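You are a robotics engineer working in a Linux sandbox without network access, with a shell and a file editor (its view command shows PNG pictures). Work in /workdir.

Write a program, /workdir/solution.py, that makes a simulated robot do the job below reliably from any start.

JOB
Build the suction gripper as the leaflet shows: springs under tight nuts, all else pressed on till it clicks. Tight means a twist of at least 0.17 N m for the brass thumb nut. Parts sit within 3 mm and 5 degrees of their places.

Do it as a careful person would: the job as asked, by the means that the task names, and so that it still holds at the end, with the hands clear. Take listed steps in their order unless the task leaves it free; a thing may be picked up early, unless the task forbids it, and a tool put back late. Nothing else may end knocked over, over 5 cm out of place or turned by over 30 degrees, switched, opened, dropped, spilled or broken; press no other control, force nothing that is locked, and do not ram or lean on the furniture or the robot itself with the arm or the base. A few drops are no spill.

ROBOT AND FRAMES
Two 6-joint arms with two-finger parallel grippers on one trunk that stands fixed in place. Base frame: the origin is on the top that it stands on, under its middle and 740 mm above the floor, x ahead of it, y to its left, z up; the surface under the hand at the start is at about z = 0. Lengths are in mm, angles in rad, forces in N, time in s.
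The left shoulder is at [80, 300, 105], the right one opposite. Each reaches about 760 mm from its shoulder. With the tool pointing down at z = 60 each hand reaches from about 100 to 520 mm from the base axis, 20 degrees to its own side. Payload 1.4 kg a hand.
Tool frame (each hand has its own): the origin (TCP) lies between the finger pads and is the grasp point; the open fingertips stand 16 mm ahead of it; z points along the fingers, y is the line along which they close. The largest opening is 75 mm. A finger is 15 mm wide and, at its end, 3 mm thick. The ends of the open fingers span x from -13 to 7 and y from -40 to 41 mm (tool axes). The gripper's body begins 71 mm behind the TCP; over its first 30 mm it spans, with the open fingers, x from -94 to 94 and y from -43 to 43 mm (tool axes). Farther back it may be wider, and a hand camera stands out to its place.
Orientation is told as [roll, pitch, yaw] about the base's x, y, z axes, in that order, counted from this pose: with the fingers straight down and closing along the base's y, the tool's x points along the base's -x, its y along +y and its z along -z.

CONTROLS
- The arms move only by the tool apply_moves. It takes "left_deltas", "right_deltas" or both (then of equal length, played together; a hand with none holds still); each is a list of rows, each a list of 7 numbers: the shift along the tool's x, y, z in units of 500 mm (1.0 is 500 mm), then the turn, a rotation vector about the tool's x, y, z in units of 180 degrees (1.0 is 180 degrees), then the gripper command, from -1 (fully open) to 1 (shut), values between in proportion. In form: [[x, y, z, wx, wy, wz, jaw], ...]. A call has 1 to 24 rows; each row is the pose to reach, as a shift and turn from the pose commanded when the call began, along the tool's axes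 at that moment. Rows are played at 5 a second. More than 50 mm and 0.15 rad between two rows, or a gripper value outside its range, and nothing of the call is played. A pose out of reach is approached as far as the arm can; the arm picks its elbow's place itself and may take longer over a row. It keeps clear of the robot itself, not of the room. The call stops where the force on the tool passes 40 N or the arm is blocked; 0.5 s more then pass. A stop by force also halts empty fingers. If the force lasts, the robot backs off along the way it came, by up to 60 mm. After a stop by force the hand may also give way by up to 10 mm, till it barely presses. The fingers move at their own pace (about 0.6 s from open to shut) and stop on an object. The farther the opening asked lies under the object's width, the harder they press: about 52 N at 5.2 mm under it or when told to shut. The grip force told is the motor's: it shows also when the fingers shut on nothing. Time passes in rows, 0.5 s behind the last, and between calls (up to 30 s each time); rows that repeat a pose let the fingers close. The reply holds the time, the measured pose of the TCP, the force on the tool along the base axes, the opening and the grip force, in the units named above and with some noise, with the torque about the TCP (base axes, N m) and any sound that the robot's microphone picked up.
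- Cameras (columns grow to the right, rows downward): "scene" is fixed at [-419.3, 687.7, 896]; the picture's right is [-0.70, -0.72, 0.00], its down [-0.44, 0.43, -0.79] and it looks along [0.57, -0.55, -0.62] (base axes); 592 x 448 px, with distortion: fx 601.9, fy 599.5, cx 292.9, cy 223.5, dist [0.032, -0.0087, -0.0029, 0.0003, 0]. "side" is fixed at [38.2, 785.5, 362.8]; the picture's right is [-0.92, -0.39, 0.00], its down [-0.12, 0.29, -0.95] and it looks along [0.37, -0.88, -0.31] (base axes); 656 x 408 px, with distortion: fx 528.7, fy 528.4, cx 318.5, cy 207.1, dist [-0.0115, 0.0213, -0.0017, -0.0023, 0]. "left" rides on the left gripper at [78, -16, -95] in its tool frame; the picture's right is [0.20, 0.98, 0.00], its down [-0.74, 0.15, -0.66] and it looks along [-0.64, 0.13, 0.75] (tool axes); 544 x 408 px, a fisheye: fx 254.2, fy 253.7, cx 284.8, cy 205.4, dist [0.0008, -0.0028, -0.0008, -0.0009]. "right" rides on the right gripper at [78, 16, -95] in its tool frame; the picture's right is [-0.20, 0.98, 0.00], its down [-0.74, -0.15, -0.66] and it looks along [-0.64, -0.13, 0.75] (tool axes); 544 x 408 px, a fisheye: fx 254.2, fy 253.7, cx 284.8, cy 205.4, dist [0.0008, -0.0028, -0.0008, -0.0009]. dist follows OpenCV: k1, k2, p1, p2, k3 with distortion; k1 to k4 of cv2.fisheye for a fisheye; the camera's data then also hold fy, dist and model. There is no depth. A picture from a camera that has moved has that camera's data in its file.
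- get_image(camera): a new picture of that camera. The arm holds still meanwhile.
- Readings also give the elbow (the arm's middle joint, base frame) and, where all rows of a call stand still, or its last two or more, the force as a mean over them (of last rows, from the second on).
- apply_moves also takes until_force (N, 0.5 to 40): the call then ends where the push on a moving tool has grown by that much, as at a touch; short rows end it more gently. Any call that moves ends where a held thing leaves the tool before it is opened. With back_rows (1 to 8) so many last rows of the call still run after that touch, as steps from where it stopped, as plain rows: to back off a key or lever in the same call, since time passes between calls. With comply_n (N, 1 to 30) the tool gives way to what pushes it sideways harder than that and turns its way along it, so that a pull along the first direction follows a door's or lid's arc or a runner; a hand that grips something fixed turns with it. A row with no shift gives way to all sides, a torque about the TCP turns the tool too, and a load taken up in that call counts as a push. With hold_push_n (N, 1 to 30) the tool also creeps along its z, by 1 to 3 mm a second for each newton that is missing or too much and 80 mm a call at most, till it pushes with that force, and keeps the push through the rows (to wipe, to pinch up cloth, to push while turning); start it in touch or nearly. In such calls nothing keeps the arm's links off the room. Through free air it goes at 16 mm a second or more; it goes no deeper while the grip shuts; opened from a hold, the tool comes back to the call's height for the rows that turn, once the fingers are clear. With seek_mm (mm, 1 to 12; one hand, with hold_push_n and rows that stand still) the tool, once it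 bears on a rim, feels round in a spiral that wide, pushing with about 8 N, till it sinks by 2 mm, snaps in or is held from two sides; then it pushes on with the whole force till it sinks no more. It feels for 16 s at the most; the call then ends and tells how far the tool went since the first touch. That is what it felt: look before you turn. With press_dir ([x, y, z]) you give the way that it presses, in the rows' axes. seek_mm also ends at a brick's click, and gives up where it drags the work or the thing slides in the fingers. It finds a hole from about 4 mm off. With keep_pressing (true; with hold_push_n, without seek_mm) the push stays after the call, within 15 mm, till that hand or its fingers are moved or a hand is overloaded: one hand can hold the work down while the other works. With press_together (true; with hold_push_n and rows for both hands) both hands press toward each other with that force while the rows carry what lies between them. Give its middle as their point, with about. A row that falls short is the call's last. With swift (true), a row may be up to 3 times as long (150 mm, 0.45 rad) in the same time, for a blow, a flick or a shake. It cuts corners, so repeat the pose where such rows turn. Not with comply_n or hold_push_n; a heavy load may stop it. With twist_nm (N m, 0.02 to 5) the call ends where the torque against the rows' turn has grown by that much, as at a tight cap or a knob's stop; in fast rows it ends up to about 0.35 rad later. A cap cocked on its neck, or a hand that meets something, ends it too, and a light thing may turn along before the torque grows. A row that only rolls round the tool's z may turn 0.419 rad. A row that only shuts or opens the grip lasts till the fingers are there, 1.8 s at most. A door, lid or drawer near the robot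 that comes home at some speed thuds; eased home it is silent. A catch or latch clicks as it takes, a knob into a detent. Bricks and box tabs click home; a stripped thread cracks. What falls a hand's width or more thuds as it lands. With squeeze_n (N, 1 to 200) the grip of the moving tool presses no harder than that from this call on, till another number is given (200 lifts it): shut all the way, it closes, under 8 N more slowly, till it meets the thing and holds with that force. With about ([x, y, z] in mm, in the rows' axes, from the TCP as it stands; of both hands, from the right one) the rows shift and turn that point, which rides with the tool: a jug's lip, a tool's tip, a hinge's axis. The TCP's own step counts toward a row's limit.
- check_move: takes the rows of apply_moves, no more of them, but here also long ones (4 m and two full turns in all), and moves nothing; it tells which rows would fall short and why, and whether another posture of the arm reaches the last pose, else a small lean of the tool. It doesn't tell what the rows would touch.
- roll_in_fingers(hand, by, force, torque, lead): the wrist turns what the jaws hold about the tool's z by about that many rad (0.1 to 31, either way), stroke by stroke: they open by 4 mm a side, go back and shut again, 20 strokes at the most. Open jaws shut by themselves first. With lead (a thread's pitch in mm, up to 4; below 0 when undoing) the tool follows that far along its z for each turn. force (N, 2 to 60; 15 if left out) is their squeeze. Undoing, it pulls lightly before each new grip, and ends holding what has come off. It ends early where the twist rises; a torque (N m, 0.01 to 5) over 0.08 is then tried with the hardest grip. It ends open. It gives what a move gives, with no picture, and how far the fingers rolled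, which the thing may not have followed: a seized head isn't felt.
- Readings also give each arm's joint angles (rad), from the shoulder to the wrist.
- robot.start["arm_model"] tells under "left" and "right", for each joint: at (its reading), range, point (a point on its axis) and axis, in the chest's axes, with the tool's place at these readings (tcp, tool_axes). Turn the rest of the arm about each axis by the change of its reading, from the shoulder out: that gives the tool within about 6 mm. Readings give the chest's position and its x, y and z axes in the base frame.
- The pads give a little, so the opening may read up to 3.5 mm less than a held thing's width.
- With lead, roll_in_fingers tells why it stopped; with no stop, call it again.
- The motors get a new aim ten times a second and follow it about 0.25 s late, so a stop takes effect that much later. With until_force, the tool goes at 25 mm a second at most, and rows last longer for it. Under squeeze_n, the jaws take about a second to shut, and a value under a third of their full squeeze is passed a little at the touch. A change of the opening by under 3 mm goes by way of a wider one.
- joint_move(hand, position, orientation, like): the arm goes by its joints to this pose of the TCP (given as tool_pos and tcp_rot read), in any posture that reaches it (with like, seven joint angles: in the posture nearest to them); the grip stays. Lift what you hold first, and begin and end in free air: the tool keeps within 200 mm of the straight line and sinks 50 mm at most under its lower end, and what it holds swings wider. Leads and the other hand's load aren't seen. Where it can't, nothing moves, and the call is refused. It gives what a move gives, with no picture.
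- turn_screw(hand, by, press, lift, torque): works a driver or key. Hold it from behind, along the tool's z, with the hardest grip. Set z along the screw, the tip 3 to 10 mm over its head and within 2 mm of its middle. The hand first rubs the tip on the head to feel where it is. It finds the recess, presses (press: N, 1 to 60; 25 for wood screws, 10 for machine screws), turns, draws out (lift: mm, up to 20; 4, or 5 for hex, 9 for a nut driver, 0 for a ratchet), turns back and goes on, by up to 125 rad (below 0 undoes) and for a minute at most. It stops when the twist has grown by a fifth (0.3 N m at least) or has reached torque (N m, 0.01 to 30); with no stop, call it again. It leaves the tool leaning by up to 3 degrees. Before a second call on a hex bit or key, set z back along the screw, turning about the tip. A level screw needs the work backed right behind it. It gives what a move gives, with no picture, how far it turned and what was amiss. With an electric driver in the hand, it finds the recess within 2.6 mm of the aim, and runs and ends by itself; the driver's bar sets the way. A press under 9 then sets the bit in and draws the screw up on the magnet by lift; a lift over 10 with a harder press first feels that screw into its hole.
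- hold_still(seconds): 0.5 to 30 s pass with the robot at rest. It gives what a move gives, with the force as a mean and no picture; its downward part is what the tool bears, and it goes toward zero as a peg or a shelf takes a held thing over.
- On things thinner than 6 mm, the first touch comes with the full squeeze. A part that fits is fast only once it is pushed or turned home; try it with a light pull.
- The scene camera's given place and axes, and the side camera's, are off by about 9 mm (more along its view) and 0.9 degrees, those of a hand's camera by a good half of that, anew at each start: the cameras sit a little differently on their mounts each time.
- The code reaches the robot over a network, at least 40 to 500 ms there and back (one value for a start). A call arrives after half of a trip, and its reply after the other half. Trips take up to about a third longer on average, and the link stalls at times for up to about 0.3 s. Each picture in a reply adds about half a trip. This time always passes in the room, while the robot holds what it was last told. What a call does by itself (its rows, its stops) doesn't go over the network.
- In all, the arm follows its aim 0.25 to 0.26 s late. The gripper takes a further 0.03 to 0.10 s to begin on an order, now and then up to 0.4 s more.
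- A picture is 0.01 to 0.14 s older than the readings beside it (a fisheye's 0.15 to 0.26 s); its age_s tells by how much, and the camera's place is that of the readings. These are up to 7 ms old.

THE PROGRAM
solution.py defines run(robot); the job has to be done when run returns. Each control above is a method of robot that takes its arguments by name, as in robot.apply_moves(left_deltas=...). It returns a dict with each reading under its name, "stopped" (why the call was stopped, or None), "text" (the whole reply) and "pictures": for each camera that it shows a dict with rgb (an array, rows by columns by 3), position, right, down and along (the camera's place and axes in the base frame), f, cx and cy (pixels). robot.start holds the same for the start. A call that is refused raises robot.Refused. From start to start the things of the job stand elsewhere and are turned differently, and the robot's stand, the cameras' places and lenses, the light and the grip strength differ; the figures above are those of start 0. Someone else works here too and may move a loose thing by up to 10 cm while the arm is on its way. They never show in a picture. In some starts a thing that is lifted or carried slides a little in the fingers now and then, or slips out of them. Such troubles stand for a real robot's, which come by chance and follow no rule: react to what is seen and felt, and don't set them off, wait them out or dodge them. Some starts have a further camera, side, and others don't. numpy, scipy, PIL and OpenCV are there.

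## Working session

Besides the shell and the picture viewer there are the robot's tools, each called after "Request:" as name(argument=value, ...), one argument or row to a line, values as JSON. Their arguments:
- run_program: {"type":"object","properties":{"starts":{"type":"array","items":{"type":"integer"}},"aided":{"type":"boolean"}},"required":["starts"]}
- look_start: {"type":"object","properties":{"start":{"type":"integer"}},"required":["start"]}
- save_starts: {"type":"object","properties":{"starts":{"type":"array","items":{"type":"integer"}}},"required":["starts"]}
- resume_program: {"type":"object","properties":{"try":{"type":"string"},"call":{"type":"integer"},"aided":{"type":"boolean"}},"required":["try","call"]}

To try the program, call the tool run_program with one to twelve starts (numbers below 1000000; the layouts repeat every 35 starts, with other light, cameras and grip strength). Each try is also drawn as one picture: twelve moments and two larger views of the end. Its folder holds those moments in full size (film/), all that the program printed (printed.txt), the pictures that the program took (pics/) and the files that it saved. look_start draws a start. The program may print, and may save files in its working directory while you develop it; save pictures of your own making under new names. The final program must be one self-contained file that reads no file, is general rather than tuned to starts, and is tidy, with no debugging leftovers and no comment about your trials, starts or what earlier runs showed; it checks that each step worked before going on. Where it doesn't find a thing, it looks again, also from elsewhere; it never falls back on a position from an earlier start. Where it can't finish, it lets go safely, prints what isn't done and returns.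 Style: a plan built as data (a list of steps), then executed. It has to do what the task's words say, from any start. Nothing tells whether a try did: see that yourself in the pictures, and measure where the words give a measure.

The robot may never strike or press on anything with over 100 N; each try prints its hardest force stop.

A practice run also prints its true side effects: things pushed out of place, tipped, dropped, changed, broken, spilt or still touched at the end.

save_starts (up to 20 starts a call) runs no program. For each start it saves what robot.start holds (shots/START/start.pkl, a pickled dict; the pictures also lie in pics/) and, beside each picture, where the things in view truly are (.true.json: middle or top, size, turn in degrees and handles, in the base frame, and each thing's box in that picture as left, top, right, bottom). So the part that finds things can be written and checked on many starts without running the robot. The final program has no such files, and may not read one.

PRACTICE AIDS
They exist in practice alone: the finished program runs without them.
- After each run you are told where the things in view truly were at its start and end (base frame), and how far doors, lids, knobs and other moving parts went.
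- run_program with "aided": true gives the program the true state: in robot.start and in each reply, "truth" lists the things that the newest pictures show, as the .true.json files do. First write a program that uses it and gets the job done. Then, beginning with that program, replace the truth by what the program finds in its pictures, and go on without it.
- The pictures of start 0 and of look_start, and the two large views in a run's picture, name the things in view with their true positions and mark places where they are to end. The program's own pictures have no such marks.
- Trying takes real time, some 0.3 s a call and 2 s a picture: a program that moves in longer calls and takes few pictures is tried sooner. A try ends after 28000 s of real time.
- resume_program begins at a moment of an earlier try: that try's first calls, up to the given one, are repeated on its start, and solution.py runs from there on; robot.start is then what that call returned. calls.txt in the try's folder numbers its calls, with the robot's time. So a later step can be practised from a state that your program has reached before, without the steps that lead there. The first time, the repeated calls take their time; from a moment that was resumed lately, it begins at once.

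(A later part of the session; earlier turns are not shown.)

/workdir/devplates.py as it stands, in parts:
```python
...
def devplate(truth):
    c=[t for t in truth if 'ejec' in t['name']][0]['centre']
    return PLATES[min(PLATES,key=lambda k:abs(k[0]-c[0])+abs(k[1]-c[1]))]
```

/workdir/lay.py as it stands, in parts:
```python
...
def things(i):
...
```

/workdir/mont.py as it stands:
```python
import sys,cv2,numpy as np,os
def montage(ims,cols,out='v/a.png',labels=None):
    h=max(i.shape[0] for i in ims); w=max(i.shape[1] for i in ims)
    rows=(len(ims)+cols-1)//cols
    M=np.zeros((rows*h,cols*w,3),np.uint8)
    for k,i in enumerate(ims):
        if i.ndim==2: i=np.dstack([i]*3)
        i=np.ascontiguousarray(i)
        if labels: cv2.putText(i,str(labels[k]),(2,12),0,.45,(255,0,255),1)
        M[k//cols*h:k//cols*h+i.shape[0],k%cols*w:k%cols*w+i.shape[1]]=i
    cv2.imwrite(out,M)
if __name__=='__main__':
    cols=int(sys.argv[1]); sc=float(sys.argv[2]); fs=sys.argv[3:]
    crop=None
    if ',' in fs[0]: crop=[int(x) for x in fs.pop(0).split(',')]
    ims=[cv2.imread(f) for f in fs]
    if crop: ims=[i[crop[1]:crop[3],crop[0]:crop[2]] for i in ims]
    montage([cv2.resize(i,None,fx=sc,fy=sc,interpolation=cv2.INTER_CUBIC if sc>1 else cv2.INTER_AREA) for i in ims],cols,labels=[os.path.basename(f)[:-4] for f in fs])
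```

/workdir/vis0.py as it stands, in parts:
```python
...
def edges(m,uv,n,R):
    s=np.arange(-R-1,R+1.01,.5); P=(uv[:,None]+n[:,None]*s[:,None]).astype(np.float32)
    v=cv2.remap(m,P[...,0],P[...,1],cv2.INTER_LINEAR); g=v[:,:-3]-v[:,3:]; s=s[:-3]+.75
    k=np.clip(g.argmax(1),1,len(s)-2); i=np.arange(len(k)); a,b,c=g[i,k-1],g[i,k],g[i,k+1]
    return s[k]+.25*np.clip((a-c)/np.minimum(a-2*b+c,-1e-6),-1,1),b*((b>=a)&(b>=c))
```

```bash
cd /workdir; mkdir -p src; cat > src/a_head.py <<'E'
"""Builds the suction gripper of the leaflet with two soft arms and their hand cameras.

The arms are calibrated against their own fingers and the gripper plate, the loose parts are
mapped, and the leaflet's steps are worked off from a list. Lengths are in mm, angles in rad.
A pose is a pair (position, rotation matrix).
"""
from dataclasses import dataclass, field
from itertools import product

import cv2
import numpy as np
from scipy.spatial.transform import Rotation

cv2.setNumThreads(1)
norm = np.linalg.norm
UP = np.array([0.0, 0.0, 1.0])


class Trouble(Exception):
    """A step did not go as it should."""


# ---------------------------------------------------------------- geometry

def rx(a):
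    c, s = np.cos(a), np.sin(a)
    return np.array([[1, 0, 0], [0, c, -s], [0, s, c]])


def ry(a):
    c, s = np.cos(a), np.sin(a)
    return np.array([[c, 0, s], [0, 1, 0], [-s, 0, c]])


def rz(a):
    c, s = np.cos(a), np.sin(a)
    return np.array([[c, -s, 0], [s, c, 0], [0, 0, 1]])


def turn(vector):
    return cv2.Rodrigues(np.array(vector, float))[0]


def turn_of(matrix):
    return Rotation.from_matrix(matrix).as_rotvec()


def wrap(angle, period=2 * np.pi):
    return (angle + period / 2) % period - period / 2


def chain(a, b):
    return a[0] + a[1] @ b[0], a[1] @ b[1]


def invert(pose):
    return -pose[1].T @ pose[0], pose[1].T


def raised(pose, height):
    return pose[0] + height * UP, pose[1]


def lathe(*rings):
    """Corner points of a convex solid of revolution, from (radius, height) pairs."""
    angles = np.linspace(0, 2 * np.pi, 32, endpoint=False)
    return np.array([(r * np.cos(a), r * np.sin(a), z) for r, z in rings for a in angles])


def block(length, width, bottom, top):
    return np.array(list(product((-length / 2, length / 2), (-width / 2, width / 2), (bottom, top))))


E
cat > src/b_things.py <<'E'
# ---------------------------------------------------------------- the kit

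@dataclass(frozen=True, eq=False)
class Kind:
    """A sort of thing. Its origin is the middle of its underside."""
    name: str
    colour: str
    solids: list          # convex pieces that have that colour
    radius: float
    height: float
    width: float = 0.0    # across the fingers
    pinch: float = 0.0    # height at which the fingertips hold it


KEY = Kind("key", "blue", [block(32, 10, 0, 7)], 17, 7)
PEG = Kind("peg", "yellow", [lathe((6, 0), (6, 8.5), (5.5, 9))], 6, 9)
PORT = Kind("port", "yellow", [lathe((4, 0), (4, 6.8), (2.8, 8))], 4, 8)
TIP = Kind("stud tip", "yellow", [lathe((3, 0), (3, 7), (2, 8))], 4, 8)

CAP = Kind("blanking cap", "red", [lathe((9, 0), (9, 17), (8, 18))], 9, 18, 18, 5)
EJECTOR = Kind("vacuum ejector", "blue", [block(50, 24, 0, 24)], 28, 32, 24, 7)
SILENCER = Kind("silencer", "yellow", [lathe((9, 0), (9, 25), (8, 26))], 9, 26, 18, 7)
PROBE = Kind("box probe", "yellow", [lathe((12, 0), (12, 13)), lathe((9, 12), (9, 44))], 12, 52, 18, 18)
SPRING = Kind("spring", "dark", [lathe((8.2, 0), (8.2, 26))], 8.5, 26, 16, 7)
NUT = Kind("brass thumb nut", "yellow", [lathe((12.3, 0), (12.3, 15), (11.3, 16))], 12.5, 16, 25, 4)
CUP = Kind("suction cup", "green", [lathe((9, 0), (9, 12)), lathe((9, 10), (16, 15), (18, 37))], 18, 37, 36, 12)
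LOOSE = (CAP, EJECTOR, SILENCER, PROBE, SPRING, NUT, CUP)

PLATE_HALF = np.array([68.0, 108.0])
PLATE_TOP = 50.0
THREAD_TOP = 94.0
STUDS = ((45, 85), (45, -85), (-45, 85), (-45, -85))
PORTS = ((50, 0), (-50, 0))
KEY_AT, PEG_AT = (0, 24), (0, -38)
FITTINGS = ([(KEY, (*KEY_AT, PLATE_TOP)), (PEG, (*PEG_AT, PLATE_TOP))]
            + [(PORT, (*at, PLATE_TOP)) for at in PORTS]
            + [(TIP, (*at, THREAD_TOP)) for at in STUDS])


# ---------------------------------------------------------------- the arm's build

DOWN = np.diag([-1.0, 1.0, -1.0])
JOINT_MIN = np.array([-2.583, -1.536, 0.38, -1.536, 0.035, -2.059])
JOINT_MAX = np.array([3.019, 2.059, 3.054, 1.536, 3.107, 2.059])
UPPER_ARM, FOREARM, FOREARM_BEND = 264.07, np.hypot(245, 60), np.arctan2(60, 245)
WRIST, HAND, TCP_OFFSET = 74.0, 166.27, 44.0
FULL_GAP, FINGER_END = 75.0, 16.0
# Sections through a finger: z, front x, back x, and y of the inner, outer front and outer back edge.
FINGER = np.array([(16, 5.9, -6.1, 0.0, 2.8, 2.0), (-10.5, 5.8, -29.3, 0.75, 7.5, 4.0),
                   (-45, 6.0, -61.3, 3.2, 21.6, 6.0), (-62, 6.0, -77.0, 4.4, 24.0, 22.0)])


def shoulder(side):
    """The point of the first joint's axis at shoulder height; side is 1 (left) or -1 (right)."""
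    return np.array([60.0, 300.0 * side, 105.0])


def forward(q, side):
    R = rz(-side * q[0])
    p = shoulder(side) + 20 * R[:, 0]
    R = R @ ry(q[1])
    p = p + UPPER_ARM * R[:, 2]
    R = R @ ry(q[2] - np.pi / 2)
    p = p + R @ (245, 0, 60)
    R = R @ ry(q[3] - np.pi / 2)
    p = p - WRIST * R[:, 2]
    R = R @ rx(side * (q[4] - np.pi / 2)) @ rz(side * q[5])
    return p + R @ (-TCP_OFFSET, 0, -HAND), R @ DOWN


def inverse(pose, side):
    """Joint angles of a pose. One that is too far away gives a stretched elbow, out of its range."""
    p, R = pose
    w = p - TCP_OFFSET * R[:, 0] - HAND * R[:, 2] - shoulder(side)
    azimuth = np.arctan2(w[1], w[0])
    M = rz(-azimuth) @ R @ DOWN
    pitch, roll, spin = np.arctan2(M[0, 2], M[2, 2]), -np.arcsin(M[1, 2]), np.arctan2(M[1, 0], M[1, 1])
    r = np.hypot(w[0], w[1]) - 20 + WRIST * np.sin(pitch)
    z = w[2] + WRIST * np.cos(pitch)
    bend = np.arccos(min(1, max(-1, (r * r + z * z - UPPER_ARM ** 2 - FOREARM ** 2) / (2 * UPPER_ARM * FOREARM))))
    upper = np.arctan2(r, z) - np.arctan2(FOREARM * np.sin(bend), UPPER_ARM + FOREARM * np.cos(bend))
    elbow = bend + FOREARM_BEND
    return np.array([-side * azimuth, upper, elbow, pitch - upper - elbow + np.pi,
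                     side * roll + np.pi / 2, side * spin])


def joint_room(q):
    """How far the joint nearest to an end of its range is from it."""
    return min((q - JOINT_MIN).min(), (JOINT_MAX - q).min())


def finger_solids(gap, side):
    rings = [np.array([(front, inner, z), (front, outer, z), (back, rear, z), (back, inner, z)])
             for z, front, back, inner, outer, rear in FINGER]
    return [(np.vstack(pair) + (0, gap / 2, 0)) * (1, side, 1) for pair in zip(rings, rings[1:])]


def slope(function, x, step=1e-4):
    """Value and Jacobian of a function."""
    value = function(x)
    return value, np.array([(function(x + step * e) - value) / step for e in np.eye(len(x))]).T


E
cat > src/c_vis.py <<'E'
# ---------------------------------------------------------------- pictures

@dataclass
class Fit:
    """The outcome of fitting an outline to a picture."""
    values: np.ndarray
    spread: np.ndarray    # covariance of the values
    support: float        # share of the visible outline that lies on an edge
    visible: float        # share of the outline that is in view


class View:
    """A hand camera's picture, with the arm's state at that time."""

    def __init__(self, picture, side, q, slack, gap):
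        self.side, self.q, self.slack, self.gap = side, q, slack, gap
        self.rgb = picture["rgb"]
        self.focal = np.array([picture["f"], picture["fy"]])
        self.centre = np.array([picture["cx"], picture["cy"]])
        self.bulge = np.r_[np.array(picture["dist"])[3::-1], 1.0]
        self.camera = self.mount = self.hidden = self.balanced = None
        self.maps = {}

    def lens(self, points):
        """Pixels of points in the camera's frame."""
        r = np.hypot(points[..., 0], points[..., 1]) + 1e-9
        angle = np.arctan2(r, points[..., 2])
        bent = angle * np.polyval(self.bulge, np.minimum(angle, 1.3) ** 2)
        return points[..., :2] * (bent / r)[..., None] * self.focal + self.centre

    def pixel(self, points):
        return self.lens((np.asarray(points, float) - self.camera[0]) @ self.camera[1])

    def ground(self, pixels, height):
        """Where the rays through pixels meet a level plane."""
        m = (np.asarray(pixels, float) - self.centre) / self.focal
        bent = np.hypot(m[..., 0], m[..., 1]) + 1e-9
        angle = bent
        for _ in range(4):
            angle = bent / np.polyval(self.bulge, np.minimum(angle, 1.3) ** 2)
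        ray = np.concatenate([m * (np.sin(angle) / bent)[..., None], np.cos(angle)[..., None]], -1)
        ray = ray @ self.camera[1].T
        return self.camera[0] + ray * ((height - self.camera[0][2]) / np.minimum(ray[..., 2], -1e-3))[..., None]

    def paint(self, mask, solids, pose):
        """Fills in the silhouette of solids whose pose is given in the camera's frame."""
        for solid in solids:
            rim = self.outline([solid], pose, 6)[1]
            cv2.fillPoly(mask, [np.round(rim * 8).astype(np.int32)], 1, shift=3)
        return mask

    def prepare(self, mount):
        """Masks the hand and the lens's rim, and takes the table's colour as white."""
        self.mount = mount
        rows, columns = np.indices(self.rgb.shape[:2])
        mask = (np.hypot(columns - columns.mean(), rows - rows.mean()) > 0.485 * columns.shape[1]).astype(np.uint8)
        body = block(96, 110, -110, -60) + (-42, 0, 0)
        self.paint(mask, finger_solids(self.gap, 1) + finger_solids(self.gap, -1) + [body], invert(mount))
        self.hidden = cv2.dilate(mask, np.ones((5, 5), np.uint8)) > 0
        rgb = self.rgb.astype(np.float32)
        sample = rgb[:240:4, ::4][~self.hidden[:240:4, ::4]]
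        sample = sample[sample.max(1) >= min(70, np.median(sample))] + 1
        tint = sample / sample.mean(1, keepdims=True)
        warm = tint[:, 0] - tint[:, 2]
        low, high = np.percentile(warm, (50, 85))
        self.balanced = rgb / np.median(tint[(warm >= low) & (warm <= high)], 0)

    def shows(self, pixels):
        u, v = np.round(pixels).astype(int).T
        rows, columns = self.hidden.shape
        inside = (u >= 3) & (u < columns - 3) & (v >= 3) & (v < rows - 3)
        return inside & ~self.hidden[np.clip(v, 0, rows - 1), np.clip(u, 0, columns - 1)]

    def colour(self, name):
        """Two maps of a colour: its amount, which mixes linearly at edges, and its share of the brightness."""
        if name not in self.maps:
            r, g, b = cv2.split(cv2.GaussianBlur(self.balanced, (0, 0), 0.7))
            bright = np.maximum(np.maximum(r, g), b)
            if name == "dark":
                around = cv2.morphologyEx(bright, cv2.MORPH_CLOSE, np.ones((31, 31), np.uint8))
                self.maps[name] = -bright, (around - bright) / (around + 15) - 0.15
            else:
                amount = {"red": 1.5 * r - 2.25 * g + 0.75 * b, "green": g - r,
                          "blue": np.minimum(b - r, 2 * (b - g)), "yellow": np.minimum(r - b, 2 * (g - b))}[name]
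                self.maps[name] = amount, amount / (bright + 15)
        return self.maps[name]

    def outline(self, solids, pose, spacing=1.5):
        """The silhouette of solids posed in the camera's frame: own points, pixels, outward normals."""
        middle = pose[0] + pose[1] @ np.vstack(solids).mean(0)
        along = middle / norm(middle)
        right = np.array([along[2], 0, -along[0]]) / np.hypot(along[0], along[2])
        axes = np.array([right, np.cross(along, right), along]).T

        def flat(points):
            g = (points @ pose[1].T + pose[0]) @ axes
            return g[:, :2] / np.maximum(g[:, 2:], 1.0) * self.focal[0]

        hulls = []
        for solid in solids:
            order = cv2.convexHull(flat(solid).astype(np.float32), returnPoints=False)[:, 0]
            corners = solid[np.r_[order, order[0]]]
            hulls.append((corners, flat(corners)))
        points, tangents = [], []
        for corners, hull in hulls:
            sides = np.diff(hull, axis=0)
            lengths = np.hypot(*sides.T)
            ends = np.r_[0, np.cumsum(lengths)]
            count = int(np.clip(ends[-1] / spacing, 12, 400))
            run = (np.arange(count) + 0.5) * ends[-1] / count
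            i = np.searchsorted(ends, run) - 1
            tangent = corners[i + 1] - corners[i]
            point = corners[i] + tangent * ((run - ends[i]) / lengths[i])[:, None]
            outside = flat(point) + 0.3 * sides[i, ::-1] * (1, -1) / lengths[i, None]
            free = np.ones(count, bool)
            for _, other in hulls:
                if other is not hull:
                    e, d = np.diff(other, axis=0), outside[:, None] - other[:-1]
                    free &= ~(e[:, 0] * d[..., 1] > e[:, 1] * d[..., 0]).all(1)
            points.append(point[free])
            tangents.append(tangent[free])
        points, tangents = np.vstack(points), np.vstack(tangents)
        pixels = self.lens(points @ pose[1].T + pose[0])
        step = self.lens((points + 1e-3 * tangents) @ pose[1].T + pose[0]) - pixels
        return points, pixels, step[:, ::-1] * (1, -1) / (norm(step, axis=1, keepdims=True) + 1e-12)

    def search(self, kind, pose, reach):
        """The shift, within reach pixels, that lays a thing's outline best on its colour's edges."""
        _, pixels, normals = self.outline(kind.solids, pose, 3)
        steps = np.arange(-int(reach), int(reach) + 1)
        shifts = np.stack(np.meshgrid(steps, steps), -1).reshape(-1, 2)
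        shifts = shifts[np.hypot(*shifts.T) <= reach]
        share = self.colour(kind.colour)[1]
        spots = pixels + shifts[:, None]
        contrast = sample(share, spots - 1.5 * normals) - sample(share, spots + 1.5 * normals)
        contrast *= self.shows(spots.reshape(-1, 2)).reshape(contrast.shape)
        return shifts[np.tanh(contrast / 0.25).sum(1).argmax()]

    def fit(self, kind, posed, values, prior):
        """Fits the values of posed(values), a pose in the camera's frame; prior is their spread about zero."""
        amount, share = self.colour(kind.colour)
        values, weight = np.array(values, float), np.diag(1 / np.array(prior, float) ** 2)
        for reach in (3, 2, 1.5):
            points, pixels, normals = self.outline(kind.solids, posed(values))
            seen = self.shows(pixels)
            if seen.sum() < 8:
                return Fit(values, np.linalg.inv(weight), 0.0, 0.0)
            points, pixels, normals = points[seen], pixels[seen], normals[seen]

            def across(v):
                p, R = posed(v)
                return (self.lens(points @ R.T + p) * normals).sum(1)

            miss, sharp = find_edges(amount, pixels, normals, reach)
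            edge = pixels + miss[:, None] * normals
            clear = (sharp > 0) & (sample(share, edge - 1.5 * normals) - sample(share, edge + 1.5 * normals) > 0.1)
            trust = clear / (1 + (3 * miss / reach) ** 2) * min(1, 40 / len(miss))
            J = slope(across, values)[1]
            spread = np.linalg.inv(J.T @ (J * trust[:, None]) + weight)
            step = spread @ (J.T @ (trust * miss) - weight @ values)
            values = values + step
        return Fit(values, spread, np.mean(clear & (abs(miss - J @ step) < 0.9)), seen.mean())

    def spot(self, kind, pose, reach):
        """Finds a thing near its expected pose: the pixel of its middle and the fit."""
        p, R = chain(invert(self.camera), pose)
        middle = p + R[:, 2] * kind.height / 2
        sideways = np.linalg.pinv(slope(self.lens, middle)[1])
        fit = self.fit(kind, lambda v: (p + sideways @ v, R), self.search(kind, (p, R), reach), (50, 50))
        return self.lens(middle + sideways @ fit.values), fit


def sample(image, pixels):
    spots = np.asarray(pixels, np.float32)
    rows = spots.reshape(len(spots), -1, 2)
    return cv2.remap(image, rows, None, cv2.INTER_LINEAR, borderMode=cv2.BORDER_REPLICATE).reshape(spots.shape[:-1])


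def find_edges(image, pixels, normals, reach):
    """Along each normal, how far out the image falls most steeply, and by how much."""
    steps = np.arange(-reach - 1.25, reach + 1.3, 0.5)
    profile = sample(image, pixels[:, None] + normals[:, None] * steps[:, None])
    fall = profile[:, :-3] - profile[:, 3:]
    best = fall[:, 1:-1].argmax(1) + 1
    before, peak, after = (fall[np.arange(len(best)), best + k] for k in (-1, 0, 1))
    between = np.clip((before - after) / np.minimum(before - 2 * peak + after, -1e-6), -1, 1)
    return steps[best] + 0.75 + 0.25 * between, peak * ((peak >= before) & (peak >= after))


def shifted_mount(mount, error):
    return mount[0] + error[:3], turn(error[3:]) @ mount[1]


def fit_mount(views, mount):
    """How the camera truly sits on the hand, from the open fingers in several pictures: error, covariance."""
    view = views[0]
    dark = -cv2.GaussianBlur(np.mean([v.rgb.mean(2, dtype=np.float32) for v in views], 0), (0, 0), 0.7)
    weight = np.diag(1 / np.array([6, 6, 6, 0.007, 0.007, 0.007]) ** 2)

    def rim(side, error, upto):
        points, pixels, normals = view.outline(finger_solids(view.gap, side)[:2], invert(shifted_mount(mount, error)))
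        keep = points[:, 2] > upto
        return points[keep], pixels[keep], normals[keep]

    def seen(points, error):
        p, R = shifted_mount(mount, error)
        return view.lens((points - p) @ R)

    error = np.zeros(6)
    shifts = np.mgrid[-45:46, -45:46].reshape(2, -1).T
    found = []
    for side in (1, -1):
        _, pixels, normals = rim(side, error, -12)
        spots = pixels + shifts[:, None]
        contrast = sample(dark, spots - 2 * normals) - sample(dark, spots + 2 * normals)
        found.append(shifts[np.minimum(contrast, 60).sum(1).argmax()])
    tips = np.array([(3, side * view.gap / 2, 8) for side in (1, -1)])
    J = slope(lambda e: seen(tips, e).ravel(), error)[1]
    error = np.linalg.solve(J.T @ J + weight, J.T @ np.concatenate(found))
    for reach in (8, 6, 5, 4, 3, 2, 2):
        points, pixels, normals = (np.vstack(both) for both in zip(rim(1, error, -40), rim(-1, error, -40)))
        miss, sharp = find_edges(dark, pixels, normals, reach)
        trust = 0.5 * (sharp > 6) / (1 + (4 * miss / reach) ** 2)
        J = slope(lambda e: (seen(points, e) * normals).sum(1), error)[1]
        spread = np.linalg.inv(J.T @ (J * trust[:, None]) + weight)
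        error = error + spread @ (J.T @ (trust * miss) - weight @ error)
    if np.mean((sharp > 6) & (abs(miss) < 1)) < 0.5:
        raise Trouble("the fingers could not be made out in a hand camera's pictures")
    return error, spread + np.diag([0.05, 0.02, 0.05, 0, 0, 0])


# ---------------------------------------------------------------- calibration

class Calibration:
    """A Kalman filter over the plate's place and the ways in which each arm differs from its readings."""
    ZERO, SHIFT, TILT, SAG, PLAY, MOUNT, LOCAL = (slice(a, b) for a, b in (
        (0, 6), (6, 9), (9, 11), (11, 14), (14, 20), (20, 26), (26, 32)))
    SIZE = 32
    LOCAL_SPREAD = np.array([0.5, 0.5, 0.5, 0.002, 0.002, 0.002])
    REST = np.array([0.0, 0.44, 1.33, 1.37, 1.56, 0.0])

    def __init__(self, mounts):
        self.mounts = mounts
        mean = np.zeros(self.SIZE)
        mean[self.TILT] = 0, -0.014
        mean[self.SAG] = 0.006, 0.004, 0.012
        mean[self.PLAY] = -np.array([2.6, 1.0, 0.7, 0.7, 2.1, 2.6]) / 1000
        spread = np.r_[0.01, 0.02, 0.02, 0.06, 0.03, 0.03, [6] * 3, 0.008, 0.012, 0.005, 0.012, 0.012,
                       [0.0008] * 6, [6] * 3, [0.007] * 3, self.LOCAL_SPREAD]
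        self.x = np.r_[0, 0, 0, mean, mean]
        self.P = np.diag(np.r_[30, 30, 0.15, spread, spread] ** 2)
        self.last = {1: self.REST, -1: self.REST}

    def index(self, side, part=slice(None)):
        return (3 + (side < 0) * self.SIZE + np.arange(self.SIZE))[part]

    def own(self, side):
        return self.x[self.index(side)]

    def set_mount(self, side, error, spread):
        i = self.index(side, self.MOUNT)
        self.x[i], self.P[np.ix_(i, i)] = error, spread

    def nearness(self, side, q):
        """How much of the error seen in the last picture still holds in another posture."""
        return np.exp(-0.03 - norm((q - self.last[side]) * (1, 1, 1, 1, 1, 0.4)) / 0.8)

    def tool(self, side, q, slack, own=None):
        """The tool's true pose; slack tells, from -1 to 1, which way each joint last turned."""
        own = self.own(side) if own is None else own
        upper, fore = 1.05 * np.sin(q[1]), np.sin(q[1] + q[2] - FOREARM_BEND) + 0.3 * np.sin(q[1:4].sum())
        sag = own[self.SAG]
        bent = q + own[self.ZERO] + own[self.PLAY] * slack + (0, sag[0] * upper + sag[1] * fore, sag[2] * fore, 0, 0, 0)
        p, R = forward(bent, side)
        # Joint zeros turn the hand but leave its place at rest about right.
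        p = p - forward(self.REST + own[self.ZERO], side)[0] + forward(self.REST, side)[0]
        tilt, foot = turn((*own[self.TILT], 0)), shoulder(side)
        local = own[self.LOCAL] * self.nearness(side, q)
        return tilt @ (p - foot) + foot + own[self.SHIFT] + local[:3], turn(local[3:]) @ tilt @ R

    def joints(self, side, pose, slack=0.0, rounds=4):
        """The joint readings at which the tool truly has a pose."""
        asked = pose
        for _ in range(rounds):
            q = inverse(asked, side)
            read, true = forward(q, side), self.tool(side, q, slack)
            asked = pose[0] + read[0] - true[0], read[1] @ true[1].T @ pose[1]
        return inverse(asked, side)

    def mount(self, side, own=None):
        return shifted_mount(self.mounts[side], (self.own(side) if own is None else own)[self.MOUNT])

    def camera(self, view, own=None):
        return chain(self.tool(view.side, view.q, view.slack, own), self.mount(view.side, own))

    def on_plate(self, at, plate=None):
        """The pose of a place on the plate; its x runs along the key."""
        x, y, yaw = self.x[:3] if plate is None else plate
        return np.array([x, y, 0]) + rz(yaw) @ at, rz(yaw + np.pi / 2)

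    def observe(self, view, fittings):
        """Takes in the fittings that a picture shows and places its camera. Returns those that were found."""
        local, keep = self.index(view.side, self.LOCAL), self.nearness(view.side, view.q)
        self.x[local] *= keep
        self.P[local] *= keep
        self.P[:, local] *= keep
        self.P[local, local] += (1 - keep ** 2) * self.LOCAL_SPREAD ** 2
        self.last[view.side] = view.q
        used = np.r_[0:3, self.index(view.side)]
        middles = np.array([at + UP * kind.height / 2 for kind, at in fittings]).reshape(-1, 3)

        def predict(state):
            p, R = self.camera(view, state[3:])
            return view.lens((middles @ rz(state[2]).T + (*state[:2], 0) - p) @ R).ravel()

        found, J = [], None
        view.camera = self.camera(view)
        for i, (kind, at) in enumerate(fittings):
            pose, rows = self.on_plate(at), slice(2 * i, 2 * i + 2)
            expected = predict(self.x[used])[rows]
            if norm(pose[0] - view.camera[0]) > (450 if kind in (KEY, PEG) else 340) or not view.shows(expected):
                continue
            if J is None:
                J = slope(predict, self.x[used], 1e-5)[1]
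            H = np.zeros((2, len(self.x)))
            H[:, used] = J[rows]
            doubt = H @ self.P @ H.T
            reach = 2 + 3 * np.sqrt(np.linalg.eigvalsh(doubt)[1])
            if reach > {KEY: 200, PEG: 25}.get(kind, 14):
                continue
            pixel, fit = view.spot(kind, pose, min(reach, 45))
            doubt = doubt + fit.spread * 0.5 + np.eye(2) * (0.2 ** 2 + (0.02 * norm(pixel - expected)) ** 2)
            miss = pixel - expected
            if fit.visible < 0.8 or fit.support < 0.65 or miss @ np.linalg.solve(doubt, miss) > 20:
                continue
            gain = self.P @ H.T @ np.linalg.inv(doubt)
            self.x += gain @ miss
            self.P -= gain @ doubt @ gain.T
            view.camera = self.camera(view)
            found.append((kind, at))
            if norm(miss) > 3:
                J = None
        return found


E
cat > t10.py <<'E'
import pickle,time,sys
exec(''.join(open('src/'+f).read() for f in('a_head.py','b_things.py','c_vis.py')))
import lay,devplates
from mont import montage
np.set_printoptions(precision=2,suppress=True,linewidth=220)
def rd(r,n): return np.array(r[n+'_tool_pos']),Rotation.from_euler('xyz',r[n+'_tcp_rot']).as_matrix()@DOWN
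def load(run,st):
    s0=pickle.load(open(f'shots/{st}/start.pkl','rb')); mounts={}
    for n,sg in(('left',1),('right',-1)):
        p=s0['pictures'][n]; mounts[sg]=chain(invert(rd(s0,n)),(p['position'],Rotation.from_matrix(np.array([p['right'],p['down'],p['along']]).T).as_matrix()))
    cal=Calibration(mounts); V=[]
    for e in pickle.load(open(f'runs/{run}/log.pkl','rb')):
        if e['cam']!=e['arm']: continue
        sg=1 if e['arm']=='left' else -1; q=inverse(rd(e['r'],e['arm']),sg)
        V.append(View(e['pic'],sg,q,np.clip((inverse((e['cp'],e['cR']),sg)-q)/[.004,.012,.012,.012,.012,.01],-1,1),e['r'][e['arm']+'_finger_gap']))
    for sg in(1,-1):
        vs=[v for v in V if v.side==sg and v.gap>74][2:8]
        if vs: e,S=fit_mount(vs,mounts[sg]); cal.set_mount(sg,e,S); print(e[:3],e[3:]*57.3,np.sqrt(np.diag(S))[:3])
    cal.x[:2]=devplates.devplate(lay.things(st)); cal.x[1]+=.7; cal.P[:3,:3]=np.diag([.01,.01,1e-8])
    t=time.time(); N=[]; R={}
    for v in V:
        v.prepare(cal.mount(v.side)); before=cal.tool(v.side,v.q,v.slack)[0]; f=cal.observe(v,FITTINGS); N.append('%d:%.1f'%(len(f),norm(cal.tool(v.side,v.q,v.slack)[0]-before)))
        for k,at in f:
            pose=cal.on_plate(at); px,fit=v.spot(k,pose,2); m=pose[0]+UP*k.height/2; d=v.pixel(m+UP)-v.pixel(m)
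            _,uv,nn=v.outline(k.solids,chain(invert(v.camera),pose)); e=find_edges(v.colour(k.colour)[0],uv,nn,1.5)[0]
            R.setdefault(k.name,[]).append([norm(px-v.pixel(m)),(px-v.pixel(m))@d/(d@d),fit.support,np.median(e)])
        v.maps={}
    print(' '.join(N),(time.time()-t)/len(V))
    for k,r in R.items(): print(k,len(r),np.median(r,0))
    for sg in(1,-1): o=cal.own(sg); print(o[:6]*57.3,o[6:9],o[9:20]*57.3,o[20:23])
    return cal,V
if __name__=='__main__':
  for run,st in(('006_start7',7),('005_start0',0)):
    cal,V=load(run,st); K={k.name:k for k in LOOSE}; R={}; ims={}
    for v in V:
        for t in lay.things(st):
            k=K[t['name']]; pose=(np.array([*t['centre'][:2],0]),rz(np.radians(t['yaw']))); m=pose[0]+UP*k.height/2
            if norm(m-v.camera[0])>330 or not v.shows(v.pixel(m)): continue
            px,fit=v.spot(k,pose,8)
            if fit.visible<.9: continue
            g=v.ground(px,m[2]); u=(m-v.camera[0])[:2]; u/=norm(u); R.setdefault(k.name,[]).append([norm(g-m),(g-m)[:2]@u,fit.support])
            o=np.round(px).astype(int)-30; im=cv2.warpAffine(v.rgb[...,::-1],np.array([[4,0,-4.*o[0]],[0,4,-4.*o[1]]]),(240,240),flags=cv2.INTER_CUBIC)
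            for w in v.outline(k.solids,chain(invert(v.camera),(g*[1,1,0],pose[1])),3)[1]: cv2.circle(im,tuple(np.round((w-o)*4).astype(int)),1,(255,0,255),-1)
            ims.setdefault(k.name,[]).append((norm(m-v.camera[0])+1.5*v.camera[0][2]-.8*norm((m-v.camera[0])[:2]),im))
        v.maps={}
    for k,r in R.items(): print(k,len(r),np.median(r,0),np.percentile(r,10,axis=0),np.percentile(r,90,axis=0))
    montage([sorted(l,key=lambda a:a[0])[min(i,len(l)-1)][1] for i in range(2) for l in ims.values()],len(ims),f'v/s{st}.png')
  montage([cv2.imread('v/s7.png'),cv2.imread('v/s0.png')],1)
E
OMP_NUM_THREADS=1 timeout 400 python3 t10.py
```

```text
[-6.91  3.21  9.1 ] [0.2  0.13 0.11] [0.34 0.62 0.4 ]
[-1.3   3.92  7.39] [-0.11 -0.26 -0.1 ] [0.38 0.59 0.42]
0:0.0 0:0.0 0:0.0 0:0.0 0:0.0 0:0.0 0:0.0 0:0.0 0:0.0 0:0.0 0:0.0 7:23.5 7:0.6 7:0.9 5:2.9 5:0.7 1:0.1 4:0.9 6:0.7 5:0.1 5:1.2 6:0.9 8:0.4 0:0.0 3:0.3 3:0.6 5:1.4 5:0.9 7:0.8 7:0.5 6:1.0 5:0.5 5:0.4 4:0.7 4:1.2 7:0.9 4:1.7 6:0.4 3:0.4 5:0.8 2:0.7 1:0.4 0:0.0 3:0.4 0:0.0 0:0.0 3:0.3 2:0.9 1:0.4 0:0.0 0:0.0 0:0.0 0:0.0 0:0.0 0:0.0 0:0.0 0:0.0 4:12.7 7:2.7 5:0.6 6:0.7 3:0.9 5:0.6 2:0.9 1:0.8 7:0.8 5:0.6 1:0.9 4:0.7 4:0.3 7:0.9 1:0.3 7:0.8 6:0.3 4:0.8 6:0.2 5:0.3 7:0.6 6:0.7 7:0.1 8:0.4 4:0.3 7:0.8 8:0.6 6:0.3 4:0.6 0:0.0 3:0.2 0:0.0 2:0.1 3:0.2 0:0.0 4:0.3 7:0.4 0:0.0 0:0.0 5:0.7 6:0.1 0.03930726829840212
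key 23 [ 0.23  0.21  0.79 -0.43]
peg 50 [ 0.12 -0.09  0.9  -0.43]
port 104 [ 0.23  0.22  1.   -0.18]
stud tip 157 [ 0.24 -0.19  0.85 -0.44]
[ 0.1   0.52 -0.48  4.58 -0.99 -0.78] [4.07 3.84 2.21] [ 0.63 -1.23  0.13  0.39  1.19 -0.17 -0.07 -0.01 -0.03 -0.16 -0.01] [-6.82  3.52  8.9 ]
[-0.32  0.16 -1.52 -2.2  -0.61  0.26] [4.25 0.35 3.43] [-0.08 -0.5   0.35 -0.03  1.21 -0.15 -0.06 -0.02 -0.03 -0.12 -0.  ] [-1.26  4.21  7.36]
vacuum ejector 18 [1.71 0.16 0.69] [ 0.79 -2.1   0.5 ] [2.48 1.67 0.88]
silencer 19 [1.55 1.19 1.  ] [ 0.82 -0.56  0.78] [2.15 1.57 1.  ]
brass thumb nut 68 [1.53 1.02 0.64] [ 0.63 -0.25  0.44] [3.24 2.9  0.77]
spring 26 [ 1.07 -0.79  0.79] [ 0.21 -2.02  0.63] [2.25 0.67 0.95]
suction cup 50 [ 1.08 -0.05  0.5 ] [ 0.53 -1.43  0.24] [1.99 1.01 0.7 ]
box probe 13 [1.01 1.01 0.7 ] [0.54 0.51 0.59] [1.57 1.55 0.81]
blanking cap 20 [ 1.83 -0.24  0.64] [ 0.59 -2.41  0.05] [10.46  1.15  0.82]
[ 3.31 -2.86 -0.43] [ 0.02  0.04 -0.49] [0.4  0.68 0.47]
0:0.0 0:0.0 0:0.0 0:0.0 0:0.0 0:0.0 0:0.0 0:0.0 7:6.2 4:2.1 5:0.9 4:0.6 4:0.3 4:0.3 2:0.1 5:0.4 4:2.4 4:1.3 1:1.6 0.03784943881787752
key 4 [ 0.16  0.07  0.76 -0.62]
peg 10 [ 0.09 -0.07  0.88 -0.48]
port 15 [ 0.18  0.18  0.96 -0.2 ]
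stud tip 15 [ 0.31 -0.2   0.79 -0.44]
[0. 0. 0. 0. 0. 0.] [0. 0. 0.] [ 0.   -0.8   0.34  0.23  0.69 -0.15 -0.06 -0.04 -0.04 -0.12 -0.15] [0. 0. 0.]
[-0.15  0.12  1.01 -0.05 -0.43 -1.01] [ 3.47 -1.28  1.76] [-0.38 -0.6   0.01  0.17  0.85 -0.18 -0.06  0.03 -0.07 -0.19 -0.14] [ 3.72 -3.44 -0.07]
box probe 8 [2.96 1.09 0.73] [ 1.37 -2.71  0.65] [4.09 3.57 0.8 ]
blanking cap 12 [ 2.41 -2.02  0.58] [ 0.9  -9.83  0.52] [10.47  1.73  0.65]
suction cup 7 [ 2.7  -0.28  0.56] [ 0.49 -2.88  0.48] [4.48 3.26 0.75]
silencer 6 [1.44 1.2  0.73] [0.57 0.37 0.72] [8.31 6.75 0.83]
spring 9 [5.43 0.08 0.33] [ 0.63 -0.49  0.2 ] [12.13 11.27  0.59]
brass thumb nut 7 [2.21 0.82 0.63] [ 0.64 -1.33  0.53] [2.68 2.64 0.79]
```

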